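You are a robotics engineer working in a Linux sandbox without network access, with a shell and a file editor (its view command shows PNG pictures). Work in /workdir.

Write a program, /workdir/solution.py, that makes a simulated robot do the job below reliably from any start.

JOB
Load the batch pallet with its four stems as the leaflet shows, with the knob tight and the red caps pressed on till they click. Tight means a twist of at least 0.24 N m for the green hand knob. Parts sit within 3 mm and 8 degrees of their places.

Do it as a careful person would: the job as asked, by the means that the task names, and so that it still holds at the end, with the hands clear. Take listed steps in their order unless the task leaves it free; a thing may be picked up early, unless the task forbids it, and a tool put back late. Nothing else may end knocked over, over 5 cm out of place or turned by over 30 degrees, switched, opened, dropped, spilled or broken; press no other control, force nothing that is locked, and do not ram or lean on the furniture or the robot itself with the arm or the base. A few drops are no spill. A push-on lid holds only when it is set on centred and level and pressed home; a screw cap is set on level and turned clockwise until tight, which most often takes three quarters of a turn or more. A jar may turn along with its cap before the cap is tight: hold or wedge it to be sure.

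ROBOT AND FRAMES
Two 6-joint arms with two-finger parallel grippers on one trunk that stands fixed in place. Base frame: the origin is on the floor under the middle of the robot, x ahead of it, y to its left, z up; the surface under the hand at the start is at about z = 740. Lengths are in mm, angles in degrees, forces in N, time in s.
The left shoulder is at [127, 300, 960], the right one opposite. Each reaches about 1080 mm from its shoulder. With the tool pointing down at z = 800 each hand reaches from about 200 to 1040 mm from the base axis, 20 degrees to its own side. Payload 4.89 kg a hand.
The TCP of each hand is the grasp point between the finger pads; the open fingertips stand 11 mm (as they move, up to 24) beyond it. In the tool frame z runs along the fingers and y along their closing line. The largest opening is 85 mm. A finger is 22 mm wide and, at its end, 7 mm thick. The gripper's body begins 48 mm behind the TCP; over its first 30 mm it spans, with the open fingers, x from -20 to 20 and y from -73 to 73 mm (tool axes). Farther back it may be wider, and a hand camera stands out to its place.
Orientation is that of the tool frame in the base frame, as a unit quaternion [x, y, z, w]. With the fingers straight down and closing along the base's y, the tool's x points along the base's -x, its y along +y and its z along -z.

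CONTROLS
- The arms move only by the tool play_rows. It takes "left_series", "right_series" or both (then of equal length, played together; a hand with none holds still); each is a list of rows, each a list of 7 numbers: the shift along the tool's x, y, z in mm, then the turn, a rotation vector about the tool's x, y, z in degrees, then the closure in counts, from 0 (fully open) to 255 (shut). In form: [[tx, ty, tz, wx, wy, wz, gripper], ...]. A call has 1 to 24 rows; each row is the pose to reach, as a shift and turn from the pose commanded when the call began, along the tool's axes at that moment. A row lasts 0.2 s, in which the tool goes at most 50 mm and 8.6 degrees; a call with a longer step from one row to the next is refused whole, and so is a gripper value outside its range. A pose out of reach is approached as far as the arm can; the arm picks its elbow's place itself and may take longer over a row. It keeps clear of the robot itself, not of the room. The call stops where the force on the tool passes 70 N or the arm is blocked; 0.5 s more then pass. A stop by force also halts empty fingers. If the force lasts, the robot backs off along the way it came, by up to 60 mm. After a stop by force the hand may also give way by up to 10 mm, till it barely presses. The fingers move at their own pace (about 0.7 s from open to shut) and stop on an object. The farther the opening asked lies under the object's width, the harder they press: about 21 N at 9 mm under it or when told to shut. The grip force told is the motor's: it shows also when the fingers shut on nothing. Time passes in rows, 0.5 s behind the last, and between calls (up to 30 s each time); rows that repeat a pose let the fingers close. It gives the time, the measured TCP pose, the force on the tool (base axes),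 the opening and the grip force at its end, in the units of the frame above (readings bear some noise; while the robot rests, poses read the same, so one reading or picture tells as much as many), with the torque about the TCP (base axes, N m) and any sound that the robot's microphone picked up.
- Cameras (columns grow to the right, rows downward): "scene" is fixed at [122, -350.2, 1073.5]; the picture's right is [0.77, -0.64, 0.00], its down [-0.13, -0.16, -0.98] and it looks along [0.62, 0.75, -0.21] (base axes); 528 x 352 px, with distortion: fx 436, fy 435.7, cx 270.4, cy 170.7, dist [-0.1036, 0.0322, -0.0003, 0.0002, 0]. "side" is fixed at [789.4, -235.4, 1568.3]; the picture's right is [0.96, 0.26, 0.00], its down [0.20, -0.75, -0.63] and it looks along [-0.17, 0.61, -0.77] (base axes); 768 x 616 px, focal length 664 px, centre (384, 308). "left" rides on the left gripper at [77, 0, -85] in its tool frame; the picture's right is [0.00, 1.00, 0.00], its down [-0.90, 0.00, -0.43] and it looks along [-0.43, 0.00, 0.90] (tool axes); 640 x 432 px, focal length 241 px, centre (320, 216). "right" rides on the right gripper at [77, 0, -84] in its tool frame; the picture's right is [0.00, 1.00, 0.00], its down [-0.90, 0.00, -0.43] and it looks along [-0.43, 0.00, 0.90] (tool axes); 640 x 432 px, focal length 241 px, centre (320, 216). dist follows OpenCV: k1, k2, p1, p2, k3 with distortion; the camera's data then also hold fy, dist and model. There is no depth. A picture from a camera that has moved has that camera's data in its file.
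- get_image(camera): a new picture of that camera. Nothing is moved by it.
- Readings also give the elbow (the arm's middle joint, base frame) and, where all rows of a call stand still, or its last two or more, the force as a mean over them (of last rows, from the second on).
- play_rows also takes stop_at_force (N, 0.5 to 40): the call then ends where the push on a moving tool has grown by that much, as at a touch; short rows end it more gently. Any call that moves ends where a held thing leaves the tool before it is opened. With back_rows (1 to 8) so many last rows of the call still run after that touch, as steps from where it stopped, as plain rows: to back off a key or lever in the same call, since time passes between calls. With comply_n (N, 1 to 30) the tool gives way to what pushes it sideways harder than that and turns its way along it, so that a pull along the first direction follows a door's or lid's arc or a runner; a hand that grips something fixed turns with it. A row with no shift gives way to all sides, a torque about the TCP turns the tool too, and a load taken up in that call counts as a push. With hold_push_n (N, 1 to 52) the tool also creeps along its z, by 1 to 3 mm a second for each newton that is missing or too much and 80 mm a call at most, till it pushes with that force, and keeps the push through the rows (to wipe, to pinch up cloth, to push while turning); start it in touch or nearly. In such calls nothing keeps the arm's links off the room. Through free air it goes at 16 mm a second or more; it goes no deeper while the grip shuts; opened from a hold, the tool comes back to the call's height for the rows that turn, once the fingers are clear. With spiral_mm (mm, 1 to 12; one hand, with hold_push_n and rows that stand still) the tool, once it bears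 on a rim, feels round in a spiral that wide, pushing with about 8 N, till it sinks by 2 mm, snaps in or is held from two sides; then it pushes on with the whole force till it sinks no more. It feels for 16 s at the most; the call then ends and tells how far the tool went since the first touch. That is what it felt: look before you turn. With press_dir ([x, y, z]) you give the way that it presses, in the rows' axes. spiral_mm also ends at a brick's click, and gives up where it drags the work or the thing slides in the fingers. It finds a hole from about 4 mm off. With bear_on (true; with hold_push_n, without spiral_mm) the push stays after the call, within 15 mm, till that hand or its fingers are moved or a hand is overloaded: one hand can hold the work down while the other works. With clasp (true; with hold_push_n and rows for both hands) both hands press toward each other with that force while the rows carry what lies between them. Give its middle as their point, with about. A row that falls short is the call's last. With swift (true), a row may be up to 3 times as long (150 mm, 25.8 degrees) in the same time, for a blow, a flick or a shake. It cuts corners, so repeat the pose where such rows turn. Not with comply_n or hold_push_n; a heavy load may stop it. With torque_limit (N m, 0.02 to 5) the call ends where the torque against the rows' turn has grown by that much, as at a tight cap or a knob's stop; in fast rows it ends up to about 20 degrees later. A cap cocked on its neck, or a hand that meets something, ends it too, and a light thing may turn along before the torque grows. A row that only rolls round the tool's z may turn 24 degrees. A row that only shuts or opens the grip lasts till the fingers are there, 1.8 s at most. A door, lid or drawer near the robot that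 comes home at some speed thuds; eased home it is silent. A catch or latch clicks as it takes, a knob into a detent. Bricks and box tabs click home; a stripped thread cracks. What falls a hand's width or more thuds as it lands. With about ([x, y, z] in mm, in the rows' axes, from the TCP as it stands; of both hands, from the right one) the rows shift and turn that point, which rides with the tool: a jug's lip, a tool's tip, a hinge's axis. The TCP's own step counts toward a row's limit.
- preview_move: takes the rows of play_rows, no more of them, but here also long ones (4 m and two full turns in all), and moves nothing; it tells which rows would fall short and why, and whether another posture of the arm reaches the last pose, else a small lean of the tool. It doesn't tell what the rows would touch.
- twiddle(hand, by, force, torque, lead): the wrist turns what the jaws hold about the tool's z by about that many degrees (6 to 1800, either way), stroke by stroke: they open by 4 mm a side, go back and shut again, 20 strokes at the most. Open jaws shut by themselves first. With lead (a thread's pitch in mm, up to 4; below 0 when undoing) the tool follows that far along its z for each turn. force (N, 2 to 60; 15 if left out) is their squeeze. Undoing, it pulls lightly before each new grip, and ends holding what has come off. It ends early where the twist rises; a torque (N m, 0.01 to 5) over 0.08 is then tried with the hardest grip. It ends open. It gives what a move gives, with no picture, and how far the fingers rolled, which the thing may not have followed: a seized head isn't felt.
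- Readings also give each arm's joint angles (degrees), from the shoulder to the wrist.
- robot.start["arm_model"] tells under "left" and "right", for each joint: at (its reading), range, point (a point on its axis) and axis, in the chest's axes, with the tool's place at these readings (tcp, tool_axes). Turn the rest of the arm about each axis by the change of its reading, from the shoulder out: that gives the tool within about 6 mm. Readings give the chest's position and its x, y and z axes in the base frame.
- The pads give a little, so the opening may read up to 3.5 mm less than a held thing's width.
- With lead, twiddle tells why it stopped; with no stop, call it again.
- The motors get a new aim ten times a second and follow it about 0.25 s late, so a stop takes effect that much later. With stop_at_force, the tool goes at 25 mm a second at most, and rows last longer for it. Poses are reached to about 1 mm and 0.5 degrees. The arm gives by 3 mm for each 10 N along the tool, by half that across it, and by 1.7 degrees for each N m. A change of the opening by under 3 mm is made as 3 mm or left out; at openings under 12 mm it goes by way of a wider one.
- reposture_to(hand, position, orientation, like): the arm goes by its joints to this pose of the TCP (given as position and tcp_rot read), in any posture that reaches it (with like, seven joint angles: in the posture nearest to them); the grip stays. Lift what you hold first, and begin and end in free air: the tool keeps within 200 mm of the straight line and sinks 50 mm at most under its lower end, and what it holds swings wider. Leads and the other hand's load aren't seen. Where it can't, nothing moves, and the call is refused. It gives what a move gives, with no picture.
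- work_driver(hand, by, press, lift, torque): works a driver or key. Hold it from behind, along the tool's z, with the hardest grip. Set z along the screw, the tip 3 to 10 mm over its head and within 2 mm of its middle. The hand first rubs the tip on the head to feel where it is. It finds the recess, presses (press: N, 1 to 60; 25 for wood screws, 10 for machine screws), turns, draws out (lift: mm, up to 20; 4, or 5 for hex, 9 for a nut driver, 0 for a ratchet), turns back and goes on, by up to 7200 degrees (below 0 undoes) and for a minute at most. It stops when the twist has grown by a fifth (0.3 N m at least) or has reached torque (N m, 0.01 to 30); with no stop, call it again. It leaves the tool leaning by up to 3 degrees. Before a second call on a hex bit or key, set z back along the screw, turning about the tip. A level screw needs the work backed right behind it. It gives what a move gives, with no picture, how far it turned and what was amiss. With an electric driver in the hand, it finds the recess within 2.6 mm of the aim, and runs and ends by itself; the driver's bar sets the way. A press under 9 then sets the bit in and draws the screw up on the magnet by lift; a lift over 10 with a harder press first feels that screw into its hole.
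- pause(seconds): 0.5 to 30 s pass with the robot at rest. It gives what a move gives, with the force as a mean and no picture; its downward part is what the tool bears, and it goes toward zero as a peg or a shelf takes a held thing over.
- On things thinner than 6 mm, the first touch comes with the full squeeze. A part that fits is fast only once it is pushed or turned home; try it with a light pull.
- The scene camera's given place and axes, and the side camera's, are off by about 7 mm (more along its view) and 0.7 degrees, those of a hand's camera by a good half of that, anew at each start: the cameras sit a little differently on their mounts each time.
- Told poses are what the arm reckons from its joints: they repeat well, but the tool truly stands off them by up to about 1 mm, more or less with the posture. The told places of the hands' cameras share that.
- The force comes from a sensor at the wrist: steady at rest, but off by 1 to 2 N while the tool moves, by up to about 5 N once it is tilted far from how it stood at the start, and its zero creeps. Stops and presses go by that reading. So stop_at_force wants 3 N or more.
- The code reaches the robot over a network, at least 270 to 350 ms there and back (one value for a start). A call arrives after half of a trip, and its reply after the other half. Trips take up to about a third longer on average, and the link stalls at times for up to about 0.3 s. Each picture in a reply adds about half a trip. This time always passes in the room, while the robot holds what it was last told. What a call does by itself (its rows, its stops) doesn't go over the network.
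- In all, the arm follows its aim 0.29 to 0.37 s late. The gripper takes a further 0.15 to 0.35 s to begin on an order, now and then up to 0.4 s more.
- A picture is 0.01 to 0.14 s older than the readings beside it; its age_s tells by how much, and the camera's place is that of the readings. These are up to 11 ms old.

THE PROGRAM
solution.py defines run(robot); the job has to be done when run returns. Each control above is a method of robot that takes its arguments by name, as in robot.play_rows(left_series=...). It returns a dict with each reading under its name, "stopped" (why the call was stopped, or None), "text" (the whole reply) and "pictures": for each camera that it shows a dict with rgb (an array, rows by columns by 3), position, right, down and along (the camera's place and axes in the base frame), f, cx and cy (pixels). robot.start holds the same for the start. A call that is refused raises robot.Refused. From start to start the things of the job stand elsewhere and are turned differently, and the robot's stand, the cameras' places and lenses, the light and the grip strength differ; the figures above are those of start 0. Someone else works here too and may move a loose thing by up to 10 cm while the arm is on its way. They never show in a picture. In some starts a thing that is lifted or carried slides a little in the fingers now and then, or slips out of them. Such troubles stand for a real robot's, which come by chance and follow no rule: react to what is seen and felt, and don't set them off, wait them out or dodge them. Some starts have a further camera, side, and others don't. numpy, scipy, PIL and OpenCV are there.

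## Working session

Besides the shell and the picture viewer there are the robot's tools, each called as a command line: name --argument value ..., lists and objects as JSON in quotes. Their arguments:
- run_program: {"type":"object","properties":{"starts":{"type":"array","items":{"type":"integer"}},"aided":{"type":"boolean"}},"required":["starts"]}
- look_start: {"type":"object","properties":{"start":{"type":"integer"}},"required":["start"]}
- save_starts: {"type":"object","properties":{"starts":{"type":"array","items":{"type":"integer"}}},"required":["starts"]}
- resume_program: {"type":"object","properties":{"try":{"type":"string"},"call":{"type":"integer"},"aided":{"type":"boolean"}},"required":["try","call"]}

Start 0 reads:
clock: 0.0
left_position: [573.7, 553.6, 1013.4]
left_tcp_rot: [0.0, 1.0, 0.0, 0.0]
left_ft_force: [0.0, 0.0, 0.0]
left_ft_torque: [0.0, 0.0, 0.0]
left_finger_gap: 85.0
left_gripper_force: 0.1
left_joint angles: [-29.2, 5.8, 0.0, 103.2, 108.9, 90.0, -29.2]
left_elbow: [100.9, 435.1, 1383.0]
right_position: [560.1, -22.6, 1022.9]
right_tcp_rot: [0.0, 1.0, -0.001, 0.0]
right_ft_force: [0.0, 0.0, 0.0]
right_ft_torque: [0.0, 0.0, 0.0]
right_finger_gap: 85.0
right_gripper_force: 0.1
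right_joint angles: [26.4, 19.9, 0.0, 84.1, 104.0, 90.1, 26.4]
right_elbow: [186.0, -349.8, 1360.1]
chest position: [-0.2, 0.0, 959.9]
chest axes: [[1.0, 0.0, 0.0], [0.0, 1.0, 0.0], [0.0, 0.0, 1.0]]
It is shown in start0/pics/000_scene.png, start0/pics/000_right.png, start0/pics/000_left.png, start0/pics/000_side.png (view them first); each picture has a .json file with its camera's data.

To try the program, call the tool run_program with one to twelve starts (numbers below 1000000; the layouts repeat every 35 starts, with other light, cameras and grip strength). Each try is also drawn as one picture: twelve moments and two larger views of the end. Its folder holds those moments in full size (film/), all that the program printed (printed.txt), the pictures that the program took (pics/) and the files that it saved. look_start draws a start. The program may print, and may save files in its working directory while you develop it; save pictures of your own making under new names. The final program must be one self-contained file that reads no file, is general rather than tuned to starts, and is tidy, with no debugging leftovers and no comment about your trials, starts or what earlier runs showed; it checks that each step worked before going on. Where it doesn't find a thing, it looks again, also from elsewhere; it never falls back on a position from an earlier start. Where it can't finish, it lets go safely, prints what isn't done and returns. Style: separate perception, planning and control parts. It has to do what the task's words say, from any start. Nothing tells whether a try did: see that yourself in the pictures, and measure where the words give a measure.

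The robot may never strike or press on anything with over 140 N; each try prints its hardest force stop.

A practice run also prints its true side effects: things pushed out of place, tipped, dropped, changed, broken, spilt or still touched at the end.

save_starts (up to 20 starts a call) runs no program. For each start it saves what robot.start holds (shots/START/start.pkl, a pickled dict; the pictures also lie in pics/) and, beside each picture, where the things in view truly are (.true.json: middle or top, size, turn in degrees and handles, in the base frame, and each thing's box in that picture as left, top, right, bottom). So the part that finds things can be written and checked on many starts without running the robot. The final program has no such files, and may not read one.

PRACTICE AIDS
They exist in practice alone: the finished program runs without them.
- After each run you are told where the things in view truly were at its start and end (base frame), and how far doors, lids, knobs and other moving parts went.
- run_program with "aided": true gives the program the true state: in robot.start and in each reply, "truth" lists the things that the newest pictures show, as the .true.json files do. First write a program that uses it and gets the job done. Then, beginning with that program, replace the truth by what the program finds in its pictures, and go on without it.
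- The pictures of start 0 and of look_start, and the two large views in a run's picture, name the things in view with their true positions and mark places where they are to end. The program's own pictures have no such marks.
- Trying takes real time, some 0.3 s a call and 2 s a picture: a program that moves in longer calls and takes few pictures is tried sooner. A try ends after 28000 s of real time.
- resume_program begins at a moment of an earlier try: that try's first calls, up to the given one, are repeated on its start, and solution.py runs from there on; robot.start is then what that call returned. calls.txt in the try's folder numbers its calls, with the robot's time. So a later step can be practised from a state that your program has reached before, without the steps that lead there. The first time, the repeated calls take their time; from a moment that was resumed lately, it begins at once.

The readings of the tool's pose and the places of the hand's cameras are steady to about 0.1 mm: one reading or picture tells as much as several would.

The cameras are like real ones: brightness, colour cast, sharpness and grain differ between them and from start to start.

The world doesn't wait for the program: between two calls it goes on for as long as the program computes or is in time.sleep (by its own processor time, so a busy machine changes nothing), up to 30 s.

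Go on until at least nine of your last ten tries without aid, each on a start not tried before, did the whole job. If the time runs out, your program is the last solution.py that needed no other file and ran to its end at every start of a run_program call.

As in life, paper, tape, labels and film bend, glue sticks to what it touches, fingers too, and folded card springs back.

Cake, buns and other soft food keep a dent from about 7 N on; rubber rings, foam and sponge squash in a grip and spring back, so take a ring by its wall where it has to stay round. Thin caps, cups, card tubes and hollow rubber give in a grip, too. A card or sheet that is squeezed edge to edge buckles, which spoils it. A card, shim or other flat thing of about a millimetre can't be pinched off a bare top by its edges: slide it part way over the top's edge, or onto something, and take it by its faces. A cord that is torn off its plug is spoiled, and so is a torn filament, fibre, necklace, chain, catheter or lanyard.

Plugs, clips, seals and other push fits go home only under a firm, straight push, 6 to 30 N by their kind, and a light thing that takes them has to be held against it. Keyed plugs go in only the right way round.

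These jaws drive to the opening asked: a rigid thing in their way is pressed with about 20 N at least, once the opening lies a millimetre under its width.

```bash
cd /workdir; ls -laR . | head -100; cat start0/pics/*.json
```

```text
.:
total 16
drwxr-xr-x  4 agent agent 4096 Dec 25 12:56 .
drwxr-xr-x 22 root  root  4096 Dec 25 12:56 ..
drwxr-xr-x  2 agent agent 4096 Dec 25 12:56 pics
drwxr-xr-x  3 agent agent 4096 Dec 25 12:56 start0

./pics:
total 8
drwxr-xr-x 2 agent agent 4096 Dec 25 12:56 .
drwxr-xr-x 4 agent agent 4096 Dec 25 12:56 ..

./start0:
total 12
drwxr-xr-x 3 agent agent 4096 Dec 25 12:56 .
drwxr-xr-x 4 agent agent 4096 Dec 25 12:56 ..
drwxr-xr-x 2 agent agent 4096 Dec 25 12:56 pics

./start0/pics:
total 1732
drwxr-xr-x 2 agent agent   4096 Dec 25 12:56 .
drwxr-xr-x 3 agent agent   4096 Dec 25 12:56 ..
-rw-r--r-- 1 agent agent    187 Jan  1  1970 000_left.json
-rw-r--r-- 1 agent agent 357837 Jan  1  1970 000_left.png
-rw-r--r-- 1 agent agent    193 Jan  1  1970 000_right.json
-rw-r--r-- 1 agent agent 356890 Jan  1  1970 000_right.png
-rw-r--r-- 1 agent agent    276 Jan  1  1970 000_scene.json
-rw-r--r-- 1 agent agent 303320 Jan  1  1970 000_scene.png
-rw-r--r-- 1 agent agent    194 Jan  1  1970 000_side.json
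-rw-r--r-- 1 agent agent 720690 Jan  1  1970 000_side.png
{"position": [496.6, 554.1, 1098.8], "right": [-0.0, 1.0, 0.0004], "down": [0.9029, -0.0001, 0.43], "along": [0.43, 0.0004, -0.9029], "f": 241.0, "cx": 320.0, "cy": 216.0, "age_s": 0.132}{"position": [483.1, -21.8, 1108.1], "right": [-0.001, 1.0, -0.0017], "down": [0.9025, 0.0017, 0.4308], "along": [0.4308, -0.001, -0.9025], "f": 241.0, "cx": 320.0, "cy": 216.0, "age_s": 0.113}{"position": [122.0, -350.2, 1073.5], "right": [0.7691, -0.6391, 0.0], "down": [-0.1337, -0.1609, -0.9779], "along": [0.6249, 0.7521, -0.2092], "f": 436.0, "cx": 270.4, "cy": 170.7, "fy": 435.7, "dist": [-0.1036, 0.0322, -0.0003, 0.0002, 0], "model": "radial", "age_s": 0.107}{"position": [789.4, -235.4, 1568.3], "right": [0.9646, 0.2638, 0.0], "down": [0.2044, -0.7472, -0.6324], "along": [-0.1669, 0.61, -0.7746], "f": 664.3, "cx": 384.0, "cy": 308.0, "age_s": 0.123}
```

View /workdir/start0/pics/000_scene.png

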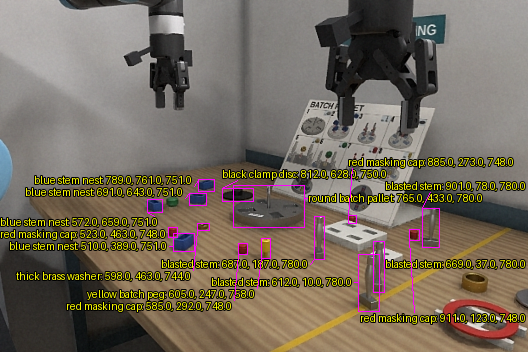

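View /workdir/start0/pics/000_right.png

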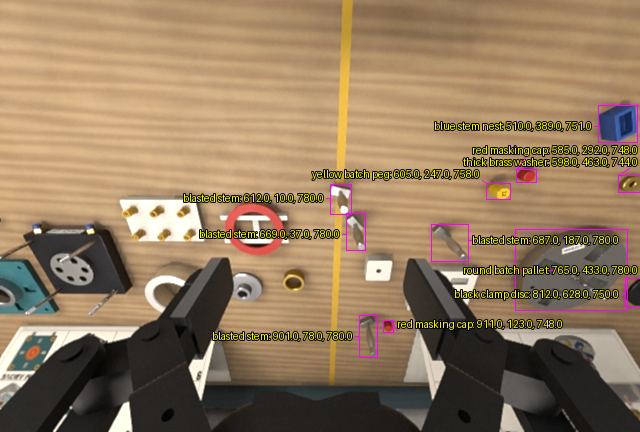

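View /workdir/start0/pics/000_left.png

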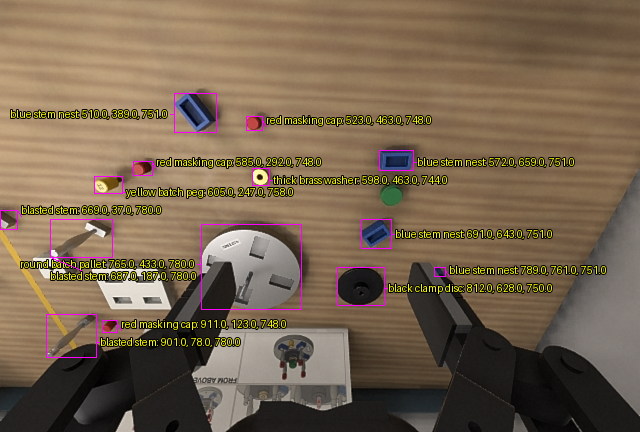

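View /workdir/start0/pics/000_side.png

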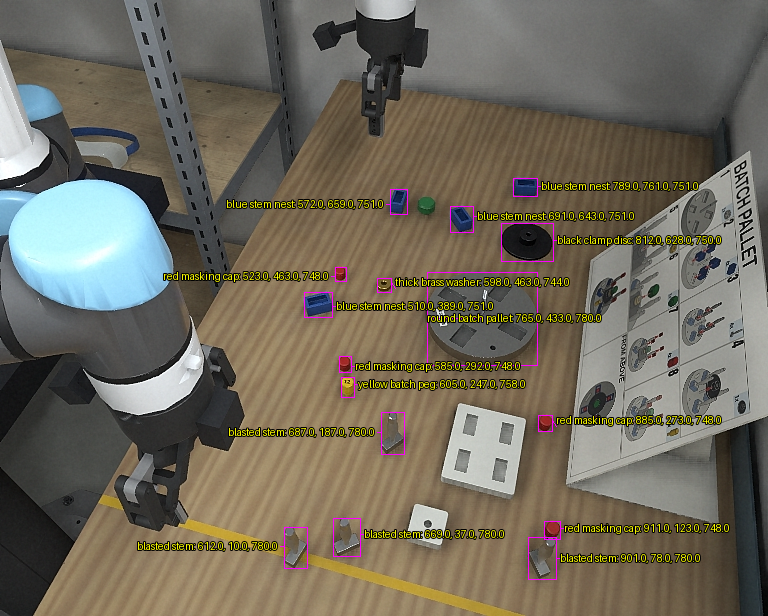

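save_starts --starts '[0,1,2,3,4,5,6,7,8,9,10,11,12,13,14,15,16,17,18,19]'

```text
shots/0: start.pkl, pics/000_scene.true.json, pics/000_right.true.json, pics/000_left.true.json, pics/000_side.true.json
shots/1: start.pkl, pics/000_scene.true.json, pics/000_right.true.json, pics/000_left.true.json, pics/000_side.true.json
shots/2: start.pkl, pics/000_scene.true.json, pics/000_right.true.json, pics/000_left.true.json, pics/000_side.true.json
shots/3: start.pkl, pics/000_scene.true.json, pics/000_right.true.json, pics/000_left.true.json, pics/000_side.true.json
shots/4: start.pkl, pics/000_scene.true.json, pics/000_right.true.json, pics/000_left.true.json, pics/000_side.true.json
shots/5: start.pkl, pics/000_scene.true.json, pics/000_right.true.json, pics/000_left.true.json, pics/000_side.true.json
shots/6: start.pkl, pics/000_scene.true.json, pics/000_right.true.json, pics/000_left.true.json, pics/000_side.true.json
shots/7: start.pkl, pics/000_scene.true.json, pics/000_right.true.json, pics/000_left.true.json, pics/000_side.true.json
shots/8: start.pkl, pics/000_scene.true.json, pics/000_right.true.json, pics/000_left.true.json, pics/000_side.true.json
shots/9: start.pkl, pics/000_scene.true.json, pics/000_right.true.json, pics/000_left.true.json, pics/000_side.true.json
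shots/10: start.pkl, pics/000_scene.true.json, pics/000_right.true.json, pics/000_left.true.json, pics/000_side.true.json
shots/11: start.pkl, pics/000_scene.true.json, pics/000_right.true.json, pics/000_left.true.json, pics/000_side.true.json
shots/12: start.pkl, pics/000_scene.true.json, pics/000_right.true.json, pics/000_left.true.json, pics/000_side.true.json
shots/13: start.pkl, pics/000_scene.true.json, pics/000_right.true.json, pics/000_left.true.json, pics/000_side.true.json
shots/14: start.pkl, pics/000_scene.true.json, pics/000_right.true.json, pics/000_left.true.json, pics/000_side.true.json
shots/15: start.pkl, pics/000_scene.true.json, pics/000_right.true.json, pics/000_left.true.json, pics/000_side.true.json
shots/16: start.pkl, pics/000_scene.true.json, pics/000_right.true.json, pics/000_left.true.json, pics/000_side.true.json
shots/17: start.pkl, pics/000_scene.true.json, pics/000_right.true.json, pics/000_left.true.json, pics/000_side.true.json
shots/18: start.pkl, pics/000_scene.true.json, pics/000_right.true.json, pics/000_left.true.json, pics/000_side.true.json
shots/19: start.pkl, pics/000_scene.true.json, pics/000_right.true.json, pics/000_left.true.json, pics/000_side.true.json
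```

```bash
cd /workdir; nproc; free -g; python3 -c "import cv2, scipy, numpy, PIL; print(cv2.__version__, scipy.__version__, numpy.__version__, PIL.__version__)"; python3 --version; pip list 2>/dev/null
```

```text
2
               total        used        free      shared  buff/cache   available
Mem:               3           0           3           0           0           3
Swap:              0           0           0
4.12.0 1.16.1 2.3.5 12.3.0
Python 3.13.15
```

save_starts --starts '[20,21,22,23,24,25,26,27,28,29,30,31,32,33,34]'

```text
shots/20: start.pkl, pics/000_scene.true.json, pics/000_right.true.json, pics/000_left.true.json, pics/000_side.true.json
shots/21: start.pkl, pics/000_scene.true.json, pics/000_right.true.json, pics/000_left.true.json, pics/000_side.true.json
shots/22: start.pkl, pics/000_scene.true.json, pics/000_right.true.json, pics/000_left.true.json, pics/000_side.true.json
shots/23: start.pkl, pics/000_scene.true.json, pics/000_right.true.json, pics/000_left.true.json, pics/000_side.true.json
shots/24: start.pkl, pics/000_scene.true.json, pics/000_right.true.json, pics/000_left.true.json, pics/000_side.true.json
shots/25: start.pkl, pics/000_scene.true.json, pics/000_right.true.json, pics/000_left.true.json, pics/000_side.true.json
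shots/26: start.pkl, pics/000_scene.true.json, pics/000_right.true.json, pics/000_left.true.json, pics/000_side.true.json
shots/27: start.pkl, pics/000_scene.true.json, pics/000_right.true.json, pics/000_left.true.json, pics/000_side.true.json
shots/28: start.pkl, pics/000_scene.true.json, pics/000_right.true.json, pics/000_left.true.json, pics/000_side.true.json
shots/29: start.pkl, pics/000_scene.true.json, pics/000_right.true.json, pics/000_left.true.json, pics/000_side.true.json
shots/30: start.pkl, pics/000_scene.true.json, pics/000_right.true.json, pics/000_left.true.json, pics/000_side.true.json
shots/31: start.pkl, pics/000_scene.true.json, pics/000_right.true.json, pics/000_left.true.json, pics/000_side.true.json
shots/32: start.pkl, pics/000_scene.true.json, pics/000_right.true.json, pics/000_left.true.json, pics/000_side.true.json
shots/33: start.pkl, pics/000_scene.true.json, pics/000_right.true.json, pics/000_left.true.json, pics/000_side.true.json
shots/34: start.pkl, pics/000_scene.true.json, pics/000_right.true.json, pics/000_left.true.json, pics/000_side.true.json
```

```bash
cd /workdir; ls shots/0 shots/0/pics; cat shots/0/pics/000_side.true.json; echo; python3 -c "
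import pickle
d=pickle.load(open('shots/0/start.pkl','rb'))
for k,v in d.items():
    if k=='pictures':
        for c,p in v.items(): print(c,{a:(b if a!='rgb' else b.shape) for a,b in p.items()})
    else: print(k,repr(v))
"
```

```text
shots/0:
pics
start.pkl

shots/0/pics:
000_left.json
000_left.png
000_left.true.json
000_right.json
000_right.png
000_right.true.json
000_scene.json
000_scene.png
000_scene.true.json
000_side.json
000_side.png
000_side.true.json
{"time_s": 0.0, "things": [{"name": "round batch pallet", "centre": [765.0, 433.0, 780.0], "size": [169.0, 169.0, 79.0], "yaw": -21.0, "tilt": 0, "foot_top_z": [740.0, 819.0], "box": [427, 272, 537, 365]}, {"name": "blue stem nest", "centre": [510.0, 389.0, 751.0], "size": [40.0, 24.0, 22.0], "yaw": -147.0, "tilt": 0, "foot_top_z": [740.0, 762.0], "box": [304, 292, 332, 317]}, {"name": "blasted stem", "centre": [669.0, 37.0, 780.0], "size": [30.0, 15.0, 80.0], "yaw": 41.0, "tilt": 0, "foot_top_z": [740.0, 820.0], "box": [333, 518, 360, 556]}, {"name": "blue stem nest", "centre": [691.0, 643.0, 751.0], "size": [40.0, 24.0, 22.0], "yaw": 128.0, "tilt": 0, "foot_top_z": [740.0, 762.0], "box": [450, 206, 473, 232]}, {"name": "blasted stem", "centre": [687.0, 187.0, 780.0], "size": [30.0, 15.0, 80.0], "yaw": 54.0, "tilt": 0, "foot_top_z": [740.0, 820.0], "box": [381, 412, 404, 454]}, {"name": "blue stem nest", "centre": [572.0, 659.0, 751.0], "size": [40.0, 24.0, 22.0], "yaw": 91.0, "tilt": 0, "foot_top_z": [740.0, 762.0], "box": [390, 189, 407, 214]}, {"name": "blasted stem", "centre": [901.0, 78.0, 780.0], "size": [30.0, 15.0, 80.0], "yaw": -55.0, "tilt": 0, "foot_top_z": [740.0, 820.0], "box": [528, 537, 556, 579]}, {"name": "blue stem nest", "centre": [789.0, 761.0, 751.0], "size": [40.0, 24.0, 22.0], "yaw": -170.0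, "tilt": 0, "foot_top_z": [740.0, 762.0], "box": [513, 178, 537, 196]}, {"name": "blasted stem", "centre": [612.0, 10.0, 780.0], "size": [30.0, 15.0, 80.0], "yaw": -103.0, "tilt": 0, "foot_top_z": [740.0, 820.0], "box": [284, 527, 307, 568]}, {"name": "black clamp disc", "centre": [812.0, 628.0, 750.0], "size": [88.0, 88.0, 20.0], "yaw": -101.0, "tilt": 0, "foot_top_z": [740.0, 760.0], "box": [501, 223, 553, 261]}, {"name": "thick brass washer", "centre": [598.0, 463.0, 744.0], "size": [24.0, 24.0, 8.0], "yaw": -37.0, "tilt": 0, "foot_top_z": [740.0, 748.0], "box": [377, 278, 391, 292]}, {"name": "yellow batch peg", "centre": [605.0, 247.0, 758.0], "size": [18.0, 18.0, 36.0], "yaw": 11.0, "tilt": 0, "foot_top_z": [740.0, 776.0], "box": [341, 377, 354, 397]}, {"name": "red masking cap", "centre": [585.0, 292.0, 748.0], "size": [17.0, 17.0, 17.0], "yaw": 102.0, "tilt": 0, "foot_top_z": [740.0, 757.0], "box": [339, 356, 351, 372]}, {"name": "red masking cap", "centre": [523.0, 463.0, 748.0], "size": [17.0, 17.0, 17.0], "yaw": 35.0, "tilt": 0, "foot_top_z": [740.0, 757.0], "box": [335, 267, 346, 281]}, {"name": "red masking cap", "centre": [885.0, 273.0, 748.0], "size": [17.0, 17.0, 17.0], "yaw": 66.0, "tilt": 0, "foot_top_z": [740.0, 757.0], "box": [538, 415, 552, 431]}, {"name": "red masking cap", "centre": [911.0, 123.0, 748.0], "size": [17.0, 17.0, 17.0], "yaw": -18.0, "tilt": 0, "foot_top_z": [740.0, 757.0], "box": [544, 521, 560, 539]}]}
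stopped None
text 'clock: 0.0\nleft_position: [573.7, 553.6, 1013.4]\nleft_tcp_rot: [0.0, 1.0, 0.0, 0.0]\nleft_ft_force: [0.0, 0.0, 0.0]\nleft_ft_torque: [0.0, 0.0, 0.0]\nleft_finger_gap: 85.0\nleft_gripper_force: 0.1\nleft_joint angles: [-29.2, 5.8, 0.0, 103.2, 108.9, 90.0, -29.2]\nleft_elbow: [100.9, 435.1, 1383.0]\nright_position: [560.1, -22.6, 1022.9]\nright_tcp_rot: [0.0, 1.0, -0.001, 0.0]\nright_ft_force: [0.0, 0.0, 0.0]\nright_ft_torque: [0.0, 0.0, 0.0]\nright_finger_gap: 85.0\nright_gripper_force: 0.1\nright_joint angles: [26.4, 19.9, 0.0, 84.1, 104.0, 90.1, 26.4]\nright_elbow: [186.0, -349.8, 1360.1]\nchest position: [-0.2, 0.0, 959.9]\nchest axes: [[1.0, 0.0, 0.0], [0.0, 1.0, 0.0], [0.0, 0.0, 1.0]]'
clock 0.0
left_position [573.7, 553.6, 1013.4]
left_tcp_rot [0.0, 1.0, 0.0, 0.0]
left_ft_force [0.0, 0.0, 0.0]
left_ft_torque [0.0, 0.0, 0.0]
left_finger_gap 85.0
left_gripper_force 0.1
left_joint angles [-29.2, 5.8, 0.0, 103.2, 108.9, 90.0, -29.2]
left_elbow [100.9, 435.1, 1383.0]
right_position [560.1, -22.6, 1022.9]
right_tcp_rot [0.0, 1.0, -0.001, 0.0]
right_ft_force [0.0, 0.0, 0.0]
right_ft_torque [0.0, 0.0, 0.0]
right_finger_gap 85.0
right_gripper_force 0.1
right_joint angles [26.4, 19.9, 0.0, 84.1, 104.0, 90.1, 26.4]
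right_elbow [186.0, -349.8, 1360.1]
chest position [-0.2, 0.0, 959.9]
chest axes [[1.0, 0.0, 0.0], [0.0, 1.0, 0.0], [0.0, 0.0, 1.0]]
scene {'position': array([ 122. , -350.2, 1073.5]), 'right': array([ 0.7691, -0.6391,  0.    ]), 'down': array([-0.1337, -0.1609, -0.9779]), 'along': array([ 0.6249,  0.7521, -0.2092]), 'f': 436.0, 'cx': 270.4, 'cy': 170.7, 'fy': 435.7, 'dist': array([-0.1036,  0.0322, -0.0003,  0.0002,  0.    ]), 'model': 'radial', 'age_s': 0.107, 'rgb': (352, 528, 3)}
right {'position': array([ 483.1,  -21.8, 1108.1]), 'right': array([-0.001 ,  1.    , -0.0017]), 'down': array([0.9025, 0.0017, 0.4308]), 'along': array([ 0.4308, -0.001 , -0.9025]), 'f': 241.0, 'cx': 320.0, 'cy': 216.0, 'age_s': 0.113, 'rgb': (432, 640, 3)}
left {'position': array([ 496.6,  554.1, 1098.8]), 'right': array([-0.e+00,  1.e+00,  4.e-04]), 'down': array([ 9.029e-01, -1.000e-04,  4.300e-01]), 'along': array([ 4.300e-01,  4.000e-04, -9.029e-01]), 'f': 241.0, 'cx': 320.0, 'cy': 216.0, 'age_s': 0.132, 'rgb': (432, 640, 3)}
side {'position': array([ 789.4, -235.4, 1568.3]), 'right': array([0.9646, 0.2638, 0.    ]), 'down': array([ 0.2044, -0.7472, -0.6324]), 'along': array([-0.1669,  0.61  , -0.7746]), 'f': 664.3, 'cx': 384.0, 'cy': 308.0, 'age_s': 0.123, 'rgb': (616, 768, 3)}
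arm_model {'left': {'at': [-29.18, 5.79, 0.0, 103.17, 108.95, 90.0, -29.2], 'range': [[-170.0, 170.0], [-95.0, 112.0], [0.0, 0.0], [2.0, 164.0], [-66.0, 273.0], [-170.0, 170.0], [-175.0, 175.0]], 'point': [[60.0, 420.0, 0.0], [127.3, 299.5, 0.0], [127.3, 299.5, 0.0], [100.9, 434.8, 422.8], [424.6, 615.5, 295.4], [486.5, 504.7, 295.4], [573.8, 553.4, 195.4]], 'axis': [[0.0, 0.0, -1.0], [-0.4875, 0.8731, 0.0], [0.0, 0.0, 0.0], [-0.4875, 0.8731, 0.0], [0.4875, -0.8731, 0.0], [0.8731, 0.4875, -0.0003], [0.0002, 0.0002, 1.0]], 'slides': [False, False, False, False, False, False, False], 'tcp': [573.7, 553.4, 53.4], 'tool_axes': [[-1.0, 0.0005, 0.0002], [0.0005, 1.0, -0.0002], [-0.0002, -0.0002, -1.0]]}, 'right': {'at': [26.41, 19.86, 0.0, 84.12, 103.96, 90.14, 26.38], 'range': [[-170.0, 170.0], [-95.0, 112.0], [0.0, 0.0], [2.0, 164.0], [-66.0, 273.0], [-170.0, 170.0], [-175.0, 175.0]], 'point': [[60.0, -420.0, 0.0], [-1.4, -296.4, 0.0], [-1.4, -296.4, 0.0], [186.2, -349.5, 399.7], [526.9, -180.3, 305.0], [470.4, -66.6, 305.0], [560.1, -22.3, 205.0]], 'axis': [[0.0, 0.0, 1.0], [-0.4448, 0.8956, 0.0], [0.0, 0.0, 0.0], [-0.4448, 0.8956, 0.0], [0.4448, -0.8956, 0.0], [-0.8956, -0.4448, 0.0004], [0.0007, -0.0024, -1.0]], 'slides': [False, False, False, False, False, False, False], 'tcp': [560.2, -22.7, 62.9], 'tool_axes': [[-1.0, -0.0005, -0.0007], [-0.0005, 1.0, -0.0024], [0.0007, -0.0024, -1.0]]}}
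```

```bash
cd /workdir; mkdir -p dev; cat > dev/montage.py <<'E'
import pickle,sys,cv2,numpy as np
cam=sys.argv[1]; ids=[int(a) for a in sys.argv[3:]]
ims=[]
for i in ids:
    d=pickle.load(open(f'shots/{i}/start.pkl','rb'))
    im=d['pictures'][cam]['rgb'][:,:,::-1].copy()
    cv2.putText(im,str(i),(5,25),0,1,(0,255,255),2)
    ims.append(im)
n=2
while len(ims)%n: ims.append(np.zeros_like(ims[0]))
cv2.imwrite(sys.argv[2],np.vstack([np.hstack(ims[i:i+n]) for i in range(0,len(ims),n)]))
E
python3 dev/montage.py side dev/m1.png 0 1 2 3
python3 - <<'E'
import pickle,json,glob
for i in range(35):
    d=pickle.load(open(f'/workdir/shots/{i}/start.pkl','rb'))
    T={}
    for f in glob.glob(f'/workdir/shots/{i}/pics/*.true.json'):
        for t in json.load(open(f))['things']:
            T[(t['name'],tuple(t['centre']))]=t
    print(i,list(d['pictures']),d['left_position'],d['right_position'],d['chest position'],len(T))
    print('    ',' '.join(f"{k[0].split()[-1]}({k[1][0]:.0f},{k[1][1]:.0f},{T[k]['foot_top_z'][0]:.0f},{T[k]['yaw']:.0f})" for k in sorted(T)))
E
```

```text
0 ['scene', 'right', 'left', 'side'] [573.7, 553.6, 1013.4] [560.1, -22.6, 1022.9] [-0.2, 0.0, 959.9] 16
     disc(812,628,740,-101) stem(612,10,740,-103) stem(669,37,740,41) stem(687,187,740,54) stem(901,78,740,-55) nest(510,389,740,-147) nest(572,659,740,91) nest(691,643,740,128) nest(789,761,740,-170) cap(523,463,740,35) cap(585,292,740,102) cap(885,273,740,66) cap(911,123,740,-18) pallet(765,433,740,-21) washer(598,463,740,-37) peg(605,247,740,11)
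1 ['scene', 'right', 'left', 'side'] [388.1, 517.4, 1090.7] [466.9, 82.6, 1016.8] [0.0, 0.1, 960.1] 16
     disc(680,590,740,-90) stem(476,231,740,-163) stem(552,219,740,-73) stem(575,164,740,-122) stem(694,308,740,-30) nest(527,742,740,-92) nest(554,634,740,-139) nest(598,706,740,1) nest(813,603,740,-170) cap(334,281,740,58) cap(705,475,740,114) cap(731,40,740,-20) cap(796,59,740,-92) pallet(535,414,740,-110) washer(543,556,740,119) peg(385,64,740,-127)
2 ['scene', 'right', 'left', 'side'] [445.3, 622.7, 1000.3] [474.3, -4.3, 1104.1] [0.1, -0.1, 960.1] 16
     disc(739,578,740,158) stem(482,300,740,-129) stem(520,84,740,52) stem(538,488,740,-108) stem(791,146,740,52) nest(380,449,740,-95) nest(462,456,740,-122) nest(504,685,740,-144) nest(633,623,740,-79) cap(409,321,740,-150) cap(524,324,740,-105) cap(564,235,740,-100) cap(837,52,740,-147) pallet(679,395,740,-105) washer(569,642,740,37) peg(515,150,740,-4)
3 ['scene', 'right', 'left', 'side'] [313.1, 465.3, 1076.3] [382.4, 65.9, 1085.9] [-0.0, -0.1, 960.2] 16
     disc(830,590,740,-90) stem(569,315,740,7) stem(590,84,740,106) stem(692,10,740,-170) stem(840,108,740,92) nest(590,569,740,94) nest(678,568,740,152) nest(697,751,740,-124) nest(880,706,740,-62) cap(528,122,740,152) cap(537,478,740,173) cap(624,273,740,12) cap(931,78,740,136) pallet(748,420,740,-105) washer(769,678,740,-63) peg(689,248,740,44)
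4 ['scene', 'right', 'left', 'side'] [502.1, 400.5, 1092.2] [560.7, -24.4, 1058.1] [0.1, -0.0, 960.0] 16
     disc(873,570,740,-29) stem(593,153,740,-110) stem(685,311,740,-15) stem(760,192,740,-59) stem(1001,26,740,137) nest(663,432,740,84) nest(689,727,740,-155) nest(691,643,740,-57) nest(753,594,740,-135) cap(627,207,740,154) cap(699,164,740,-7) cap(705,45,740,166) cap(793,-16,740,-89) pallet(823,373,740,-73) washer(913,691,740,86) peg(906,50,740,78)
5 ['scene', 'right', 'left', 'side'] [438.1, 565.9, 1013.9] [558.9, 44.4, 1038.2] [-0.0, -0.0, 960.1] 16
     disc(465,279,740,13) stem(553,150,740,105) stem(639,300,740,-46) stem(742,202,740,120) stem(746,33,740,-96) nest(606,761,740,-62) nest(647,581,740,-21) nest(691,706,740,-19) nest(721,566,740,-98) cap(335,154,740,-68) cap(486,90,740,134) cap(611,24,740,131) cap(687,49,740,-10) pallet(598,433,740,-92) washer(717,399,740,88) peg(567,206,740,128)
6 ['scene', 'right', 'left', 'side'] [424.4, 449.8, 1024.0] [559.1, 42.1, 1079.4] [-0.1, -0.0, 960.0] 16
     disc(801,699,740,136) stem(593,87,740,119) stem(625,0,740,-106) stem(760,85,740,-25) stem(806,125,740,58) nest(481,661,740,-134) nest(504,551,740,-110) nest(589,664,740,-32) nest(727,563,740,15) cap(519,252,740,100) cap(520,123,740,-96) cap(621,558,740,32) cap(662,600,740,-53) pallet(693,411,740,-112) washer(672,655,740,66) peg(593,208,740,21)
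7 ['scene', 'right', 'left', 'side'] [374.5, 526.4, 1066.0] [383.1, 65.3, 1088.9] [-0.1, -0.1, 960.1] 16
     disc(744,809,740,167) stem(445,415,740,169) stem(551,233,740,24) stem(724,86,740,65) stem(801,105,740,19) nest(422,562,740,-36) nest(502,461,740,173) nest(576,552,740,-84) nest(734,600,740,130) cap(494,292,740,-118) cap(514,392,740,-14) cap(525,-19,740,-114) cap(590,144,740,27) pallet(685,403,740,-113) washer(520,760,740,157) peg(382,195,740,-16)
8 ['scene', 'right', 'left', 'side'] [403.5, 505.4, 1074.9] [469.0, 71.8, 1034.2] [0.1, 0.1, 960.0] 16
     disc(689,608,740,-98) stem(488,186,740,136) stem(499,133,740,35) stem(556,297,740,160) stem(764,223,740,77) nest(384,406,740,-120) nest(458,771,740,-97) nest(565,632,740,20) nest(754,730,740,-15) cap(487,249,740,1) cap(507,293,740,127) cap(515,646,740,3) cap(705,88,740,-104) pallet(620,443,740,167) washer(453,611,740,96) peg(747,342,740,111)
9 ['scene', 'right', 'left', 'side'] [376.8, 415.7, 1089.8] [560.1, 31.4, 1019.3] [0.0, -0.0, 960.1] 16
     disc(546,587,740,7) stem(508,400,740,-88) stem(574,119,740,41) stem(584,223,740,74) stem(904,192,740,-168) nest(409,395,740,178) nest(445,628,740,-163) nest(687,646,740,-165) nest(705,585,740,174) cap(509,286,740,0) cap(517,183,740,-21) cap(532,72,740,72) cap(621,208,740,-92) pallet(695,396,740,-98) washer(769,624,740,5) peg(544,373,740,-128)
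10 ['scene', 'right', 'left', 'side'] [441.7, 489.1, 1081.6] [560.2, 21.6, 1052.5] [0.1, -0.2, 960.1] 16
     disc(717,859,740,162) stem(450,92,740,142) stem(472,425,740,160) stem(527,123,740,-33) stem(678,190,740,56) nest(421,470,740,-75) nest(455,725,740,-2) nest(544,632,740,32) nest(620,904,740,32) cap(355,300,740,-7) cap(467,203,740,-136) cap(562,324,740,-108) cap(740,326,740,-45) pallet(603,494,740,2) washer(554,774,740,60) peg(435,325,740,149)
11 ['scene', 'right', 'left', 'side'] [394.2, 513.0, 1009.8] [472.4, 42.8, 1001.4] [0.1, 0.0, 959.9] 16
     disc(469,426,740,-60) stem(441,111,740,10) stem(514,179,740,37) stem(609,249,740,-104) stem(670,8,740,-169) nest(440,660,740,-172) nest(573,561,740,16) nest(654,537,740,75) nest(731,505,740,-82) cap(402,334,740,94) cap(527,248,740,70) cap(531,300,740,48) cap(844,152,740,137) pallet(691,376,740,-86) washer(731,766,740,-107) peg(553,10,740,52)
12 ['scene', 'right', 'left', 'side'] [322.8, 458.2, 1003.2] [559.8, 14.5, 1075.6] [0.0, -0.1, 960.0] 16
     disc(767,580,740,-78) stem(490,180,740,26) stem(492,380,740,37) stem(588,78,740,-25) stem(906,158,740,-164) nest(445,525,740,126) nest(584,336,740,-83) nest(748,692,740,100) nest(821,716,740,113) cap(621,569,740,160) cap(630,172,740,-35) cap(675,218,740,-60) cap(772,98,740,-33) pallet(713,411,740,-89) washer(625,735,740,-38) peg(672,142,740,-86)
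13 ['scene', 'right', 'left', 'side'] [326.7, 343.8, 1083.9] [472.7, 38.8, 1008.3] [0.0, -0.2, 960.1] 16
     disc(888,552,740,-87) stem(677,193,740,73) stem(707,146,740,-2) stem(904,330,740,13) stem(943,135,740,-55) nest(727,579,740,-140) nest(728,677,740,-120) nest(769,488,740,-124) nest(926,274,740,44) cap(522,231,740,172) cap(572,96,740,-43) cap(750,187,740,-157) cap(857,358,740,83) pallet(694,340,740,167) washer(898,454,740,-167) peg(626,47,740,38)
14 ['scene', 'right', 'left', 'side'] [382.6, 582.7, 1040.1] [472.0, 46.7, 1100.1] [0.1, 0.2, 960.0] 16
     disc(648,648,740,-72) stem(490,87,740,88) stem(592,73,740,132) stem(593,313,740,-5) stem(765,439,740,-52) nest(526,631,740,-34) nest(614,442,740,23) nest(762,313,740,-28) nest(792,691,740,-101) cap(567,183,740,-153) cap(637,330,740,-119) cap(738,385,740,76) cap(751,113,740,34) pallet(455,386,740,19) washer(690,756,740,68) peg(489,220,740,32)
15 ['scene', 'right', 'left', 'side'] [377.8, 524.4, 1087.7] [466.7, 82.4, 1074.8] [-0.0, 0.0, 959.9] 16
     disc(660,701,740,-103) stem(382,271,740,168) stem(580,275,740,36) stem(670,164,740,-140) stem(750,169,740,-145) nest(465,860,740,-31) nest(518,643,740,19) nest(547,772,740,-36) nest(716,483,740,34) cap(358,376,740,87) cap(509,290,740,-6) cap(693,101,740,-134) cap(743,416,740,-171) pallet(536,465,740,139) washer(730,786,740,-11) peg(695,391,740,-121)
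16 ['scene', 'right', 'left', 'side'] [455.6, 632.8, 1043.4] [560.8, 4.1, 1069.6] [0.0, 0.1, 959.9] 16
     disc(730,762,740,-92) stem(532,365,740,13) stem(556,247,740,-97) stem(594,357,740,-100) stem(608,183,740,74) nest(695,648,740,147) nest(704,559,740,-84) nest(809,568,740,88) nest(853,679,740,-127) cap(546,468,740,-78) cap(551,170,740,-87) cap(586,80,740,39) cap(844,209,740,120) pallet(727,404,740,-74) washer(619,708,740,-92) peg(852,111,739,128)
17 ['scene', 'right', 'left', 'side'] [387.2, 588.4, 1007.5] [467.5, 82.9, 1004.9] [0.0, 0.0, 960.0] 16
     disc(843,771,740,-143) stem(523,376,740,144) stem(559,117,740,31) stem(597,192,740,-145) stem(720,78,740,158) nest(585,586,740,-90) nest(601,704,740,174) nest(665,619,740,120) nest(727,676,740,141) cap(388,64,740,40) cap(406,319,740,153) cap(567,249,740,-86) cap(770,127,740,-143) pallet(655,404,740,-97) washer(548,653,740,-105) peg(608,254,740,-48)
18 ['scene', 'right', 'left', 'side'] [435.6, 556.1, 1084.7] [559.1, 43.4, 1069.1] [0.1, -0.0, 960.1] 16
     disc(695,416,740,-81) stem(563,158,740,103) stem(617,135,740,22) stem(681,311,740,-125) stem(776,380,740,-93) nest(539,269,740,12) nest(555,758,740,96) nest(636,690,740,74) nest(707,639,740,-50) cap(484,213,740,-56) cap(603,282,740,-29) cap(776,72,740,-52) cap(843,112,740,51) pallet(530,414,740,-175) washer(729,532,740,81) peg(723,23,740,-128)
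19 ['scene', 'right', 'left', 'side'] [527.2, 519.0, 1029.5] [559.1, 37.3, 1064.3] [0.0, 0.1, 959.8] 16
     disc(765,560,740,-98) stem(531,111,740,106) stem(624,284,740,54) stem(650,203,740,142) stem(697,106,740,-101) nest(560,704,740,39) nest(611,349,740,117) nest(618,522,740,88) nest(836,699,740,-23) cap(551,42,740,-98) cap(674,8,740,150) cap(677,253,740,-130) cap(826,105,740,-3) pallet(777,393,740,-79) washer(669,627,740,-161) peg(738,249,740,102)
20 ['scene', 'right', 'left', 'side'] [424.9, 438.3, 1094.5] [470.9, 52.3, 1016.2] [0.0, 0.1, 960.0] 16
     disc(635,614,740,144) stem(512,252,740,101) stem(534,128,740,143) stem(726,107,740,-151) stem(785,90,740,-121) nest(408,372,740,177) nest(519,603,740,11) nest(550,732,740,77) nest(690,769,740,90) cap(398,213,740,-178) cap(416,274,740,-34) cap(465,291,740,154) cap(538,296,740,35) pallet(642,411,740,-88) washer(735,651,740,107) peg(364,109,740,113)
21 ['scene', 'right', 'left', 'side'] [455.8, 473.2, 1094.2] [468.6, 73.4, 1086.2] [-0.1, 0.0, 960.0] 16
     disc(471,379,740,-99) stem(421,31,740,103) stem(454,286,740,114) stem(533,160,740,4) stem(618,178,740,106) nest(442,649,740,-82) nest(471,547,740,-105) nest(675,619,740,-88) nest(687,540,740,149) cap(408,167,740,82) cap(508,260,740,61) cap(571,41,740,128) cap(657,-9,740,-118) pallet(685,391,740,-78) washer(742,576,740,64) peg(559,237,740,168)
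22 ['scene', 'right', 'left', 'side'] [469.5, 497.8, 1080.3] [559.1, 46.8, 1072.9] [-0.2, 0.1, 960.0] 16
     disc(697,570,740,-92) stem(494,132,740,-118) stem(644,413,740,155) stem(705,350,740,-180) stem(754,118,740,-12) nest(309,545,740,-142) nest(493,559,740,73) nest(615,688,740,-16) nest(678,663,740,152) cap(402,270,740,-75) cap(570,223,740,-79) cap(674,474,740,19) cap(710,90,740,21) pallet(471,397,740,-2) washer(683,792,740,-65) peg(689,313,740,-15)
23 ['scene', 'right', 'left', 'side'] [471.0, 487.5, 1080.0] [558.8, 47.2, 1047.3] [0.1, 0.0, 959.9] 16
     disc(630,614,740,-112) stem(445,462,740,-101) stem(514,144,740,89) stem(637,-1,740,-50) stem(709,115,740,109) nest(411,759,740,91) nest(415,520,740,112) nest(444,352,740,157) nest(603,717,740,-135) cap(339,295,740,-77) cap(371,361,740,130) cap(551,-7,740,52) cap(566,261,740,52) pallet(631,414,740,115) washer(733,719,740,167) peg(460,48,740,169)
24 ['scene', 'right', 'left', 'side'] [389.1, 516.7, 1070.4] [470.5, 56.7, 1061.8] [0.1, 0.0, 960.0] 16
     disc(710,603,740,-77) stem(566,250,740,164) stem(751,52,740,72) stem(767,314,740,-126) stem(779,242,740,126) nest(518,640,740,54) nest(578,604,740,75) nest(599,721,740,142) nest(660,803,740,-37) cap(484,183,740,-58) cap(588,108,740,95) cap(690,359,740,-152) cap(795,167,740,94) pallet(547,413,740,31) washer(734,691,740,-160) peg(512,224,740,93)
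25 ['scene', 'right', 'left', 'side'] [405.2, 521.3, 1071.4] [558.8, 47.9, 1018.2] [0.0, -0.0, 959.8] 16
     disc(635,604,740,-91) stem(500,261,740,-107) stem(507,185,740,175) stem(548,240,740,-169) stem(743,260,740,45) nest(524,619,740,111) nest(586,726,740,-33) nest(720,554,740,56) nest(721,682,740,164) cap(387,371,740,-116) cap(438,464,740,-126) cap(479,219,740,-103) cap(554,313,740,37) pallet(585,452,740,-88) washer(720,776,740,170) peg(436,242,740,-112)
26 ['scene', 'right', 'left', 'side'] [431.5, 633.3, 1054.8] [560.0, 27.8, 1025.6] [0.0, 0.1, 959.9] 16
     disc(626,636,740,-61) stem(362,264,740,107) stem(488,287,740,-65) stem(604,60,740,136) stem(751,174,740,57) nest(360,595,740,-42) nest(416,334,740,128) nest(530,738,740,-142) nest(767,802,740,99) cap(400,117,740,-52) cap(459,67,740,-126) cap(527,217,740,-169) cap(549,316,740,-130) pallet(602,452,740,-91) washer(556,830,740,100) peg(520,177,740,-27)
27 ['scene', 'right', 'left', 'side'] [358.3, 538.5, 1106.0] [471.5, 50.0, 1071.4] [-0.0, 0.0, 959.9] 16
     disc(333,529,740,-169) stem(383,227,740,85) stem(408,314,740,152) stem(418,50,740,138) stem(530,-35,740,-88) nest(423,394,740,81) nest(592,568,740,66) nest(639,718,740,139) nest(690,575,740,19) cap(345,205,740,-94) cap(422,112,740,-66) cap(458,329,740,-32) cap(517,601,740,-112) pallet(619,410,740,-65) washer(678,655,740,-70) peg(569,228,740,-28)
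28 ['scene', 'right', 'left', 'side'] [396.6, 532.8, 1061.2] [560.3, 24.4, 1011.2] [-0.0, 0.1, 959.9] 16
     disc(548,766,740,-135) stem(566,126,740,28) stem(604,21,740,-7) stem(648,466,740,67) stem(807,71,740,4) nest(596,541,740,-161) nest(705,437,740,-118) nest(759,637,740,-160) nest(846,645,740,148) cap(524,66,740,113) cap(534,608,740,87) cap(619,255,740,-15) cap(670,-9,740,104) pallet(468,308,740,62) washer(497,460,740,-100) peg(626,185,740,73)
29 ['scene', 'right', 'left', 'side'] [459.0, 633.0, 1051.2] [559.9, 25.2, 1017.4] [-0.1, -0.0, 960.0] 16
     disc(749,626,740,158) stem(569,325,740,169) stem(579,110,740,175) stem(592,233,740,22) stem(811,156,740,29) nest(479,654,740,131) nest(530,461,740,-163) nest(589,672,740,-124) nest(855,776,740,59) cap(443,117,740,-79) cap(451,576,740,141) cap(496,378,740,159) cap(545,189,740,-94) pallet(666,461,740,-3) washer(652,822,740,149) peg(713,86,740,12)
30 ['scene', 'right', 'left', 'side'] [466.6, 657.5, 1001.4] [560.2, 18.6, 1068.6] [0.2, 0.0, 960.0] 16
     disc(771,573,740,-92) stem(516,345,740,-13) stem(566,133,740,106) stem(652,523,740,0) stem(703,-10,740,-4) nest(430,644,740,-174) nest(520,418,740,-92) nest(609,586,740,119) nest(718,725,740,-96) cap(522,9,740,-79) cap(553,181,740,-170) cap(750,23,740,175) cap(837,187,740,-146) pallet(698,382,740,-95) washer(842,750,740,139) peg(632,86,740,-79)
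31 ['scene', 'right', 'left', 'side'] [366.2, 492.5, 1102.2] [468.5, 73.2, 1105.8] [-0.1, 0.0, 959.9] 16
     disc(666,590,740,-65) stem(548,404,740,138) stem(559,233,740,91) stem(607,137,740,-134) stem(782,93,740,23) nest(538,487,740,45) nest(615,737,740,-127) nest(763,773,740,148) nest(817,663,740,93) cap(629,231,740,-91) cap(641,0,740,-91) cap(687,176,740,98) cap(799,14,740,-165) pallet(705,383,740,-85) washer(862,683,740,-113) peg(829,74,740,158)
32 ['scene', 'right', 'left', 'side'] [612.4, 503.8, 1095.0] [556.4, -67.2, 1095.5] [0.1, 0.1, 960.0] 16
     disc(895,595,740,-89) stem(695,145,740,-5) stem(723,218,740,-13) stem(789,160,740,-67) stem(800,269,740,-171) nest(735,533,740,-77) nest(836,696,740,25) nest(864,410,740,-105) nest(935,768,740,-146) cap(711,36,740,20) cap(812,-33,740,-2) cap(822,215,740,73) cap(967,64,740,-130) pallet(645,373,740,-154) washer(616,574,740,-179) peg(802,45,740,146)
33 ['scene', 'right', 'left', 'side'] [393.8, 513.0, 1074.9] [474.2, 3.3, 1097.2] [-0.0, 0.0, 960.0] 16
     disc(624,774,740,36) stem(402,328,740,2) stem(658,547,740,111) stem(741,398,740,106) stem(811,174,740,165) nest(506,742,740,127) nest(604,383,740,-4) nest(748,470,740,3) nest(760,635,740,147) cap(528,318,740,104) cap(634,99,740,-64) cap(717,539,740,-77) cap(758,190,740,106) pallet(483,506,740,-176) washer(573,661,740,-143) peg(557,357,740,-98)
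34 ['scene', 'right', 'left', 'side'] [369.5, 574.3, 1050.8] [559.1, 42.7, 1033.9] [0.0, 0.0, 959.9] 16
     disc(454,606,740,-89) stem(431,263,740,-94) stem(487,317,740,177) stem(633,106,730,-132) stem(785,481,740,-87) nest(430,502,740,67) nest(626,595,740,-155) nest(626,689,740,112) nest(784,691,740,161) cap(497,182,740,42) cap(578,251,740,23) cap(602,146,740,-107) cap(766,105,740,91) pallet(634,407,740,175) washer(569,715,740,76) peg(639,220,740,101)
```

View /workdir/dev/m1.png

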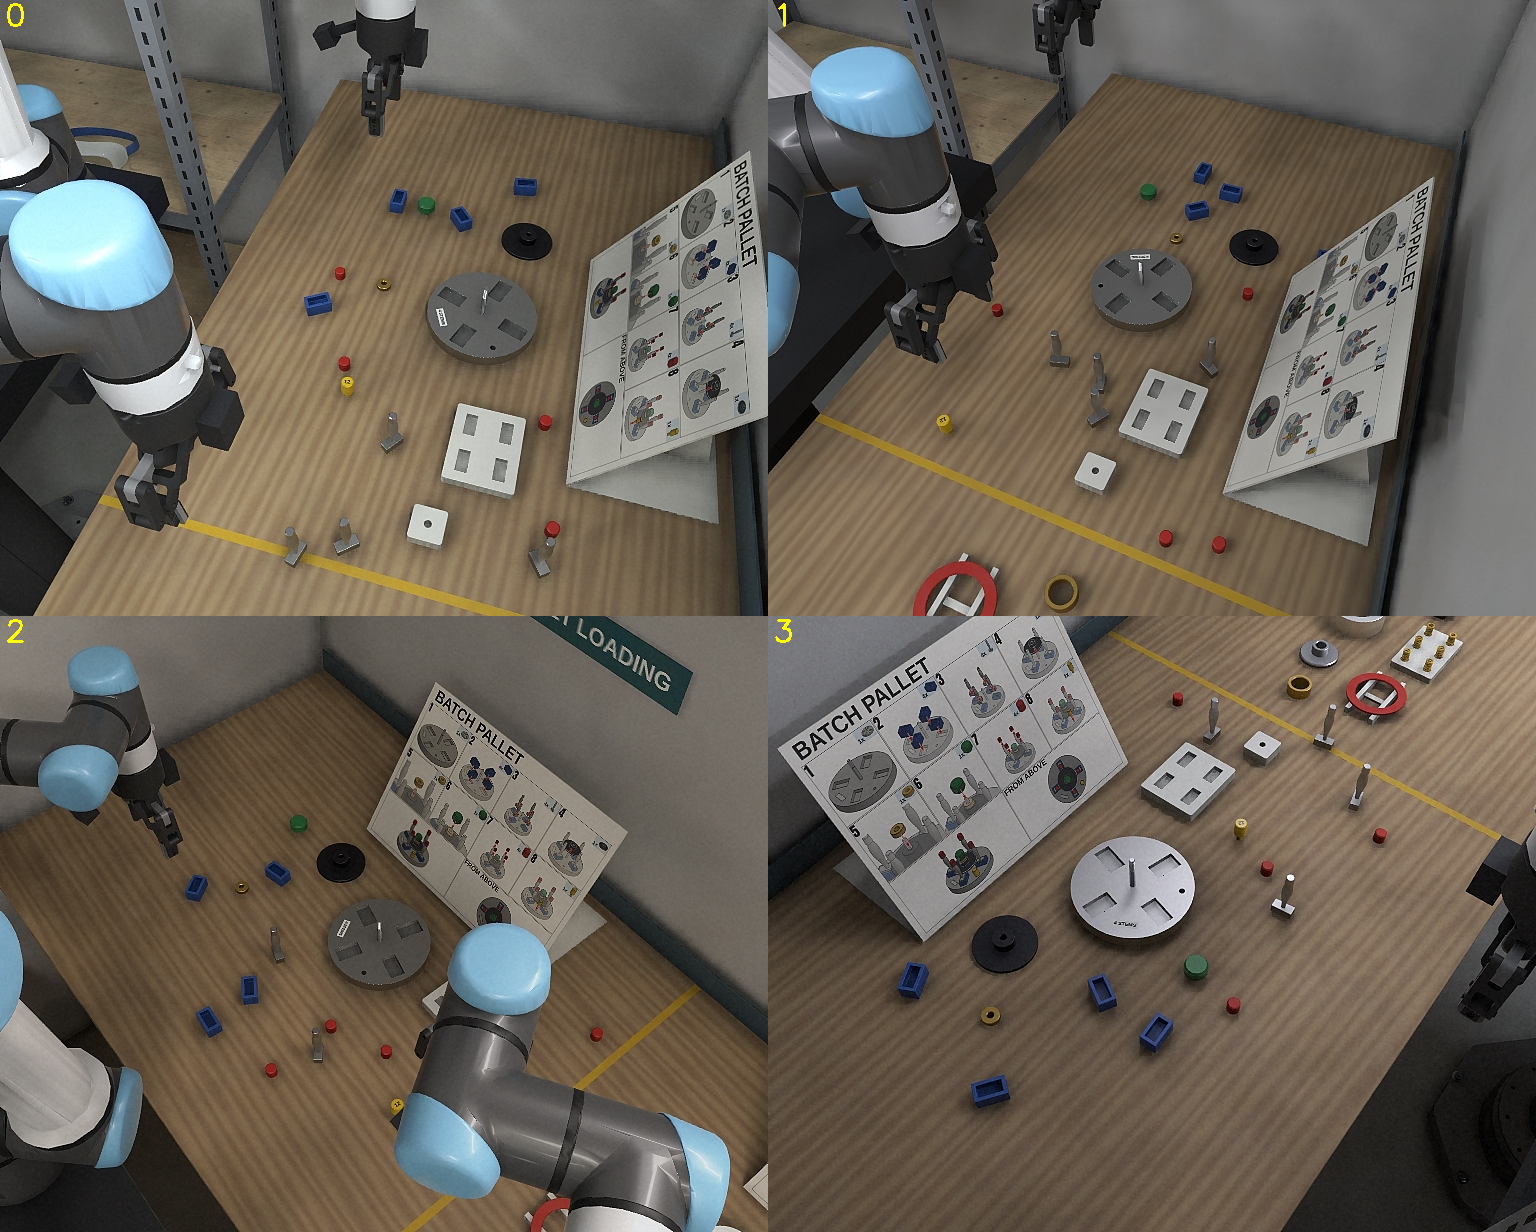

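```bash
cd /workdir; python3 - <<'E'
import pickle,numpy as np
d=pickle.load(open('shots/0/start.pkl','rb'))
def ray(p,u,v):
    r=p['along']+p['right']*(u-p['cx'])/p['f']+p['down']*(v-p['cy'])/p['f']
    return r/np.linalg.norm(r)
def hit(p,u,v,z):
    r=ray(p,u,v); return p['position']+r*(z-p['position'][2])/r[2]
s=d['pictures']['side']; c=d['pictures']['scene']
print(hit(s,567,484,740),hit(s,590,260,740),hit(s,718,522,740), hit(s,426,204,755),hit(s,484,450,755),hit(s,428,524,755))
def tri(a,b):
    A=0;B=0
    for p,u,v in (a,b):
        r=ray(p,u,v);M=np.eye(3)-np.outer(r,r);A=A+M;B=B+M@p['position']
    return np.linalg.solve(A,B)
print(tri((s,750,152),(c,310,99)))
E
cat > solution.py <<'E'
import numpy as np, cv2, pickle
from scipy.spatial.transform import Rotation as Rot

class Arm:
    def __init__(s, robot, side):
        s.robot=robot; s.side=side; s.grip=0; s.take(robot.start)
    def take(s,r):
        s.last=r
        s.p=np.array(r[s.side+'_position'],float); s.R=Rot.from_quat(r[s.side+'_tcp_rot']).as_matrix()
    def goto(s,p,R,grip=None,**kw):
        if grip is not None: s.grip=grip
        for _ in range(4):
            d=s.R.T@(np.array(p)-s.p); w=Rot.from_matrix(s.R.T@R).as_rotvec(degrees=True)
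            n=max(1,int(np.ceil(max(np.linalg.norm(d)/45,np.linalg.norm(w)/8))))
            rows=[[*(d*k/n),*(w*k/n),s.grip] for k in range(1,min(n,24)+1)]
            r=s.robot.play_rows(**{s.side+'_series':[[float(x) for x in q] for q in rows]},**kw); s.take(r)
            if n<=24: break
        print('goto',np.round(p,1),'->',s.p,r['stopped'],list(r.get('pictures',{})),r['clock'])
        return r
def down(yaw=0,pitch=0):
    return Rot.from_euler('z',yaw,degrees=True).as_matrix()@Rot.from_euler('y',-pitch,degrees=True).as_matrix()@np.diag([-1.,1,-1])
def run(robot):
    L=Arm(robot,'left')
    r=L.goto([760,400,1000],down(0,0)); print(r['text'])
    r=robot.get_image(camera='left'); print(r['text'], r.keys())
    for y in (500,400,300):
        for x,z in ((850,930),(820,880)):
            L.goto([x,y,z],down(0,50)); robot.get_image(camera='left')
    L.goto([700,400,1000],down(0,0))
E
```

```text
[923.89391804 190.73587549 740.        ] [922.87033927 612.09280185 740.        ] [1114.457319   189.5593278  740.       ] [623.37545027 659.83617689 755.        ] [809.06495064 202.6275295  755.        ] [759.07588935  83.6362321  755.        ]
[1072.08720931  601.80069661 1007.85290914]
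```

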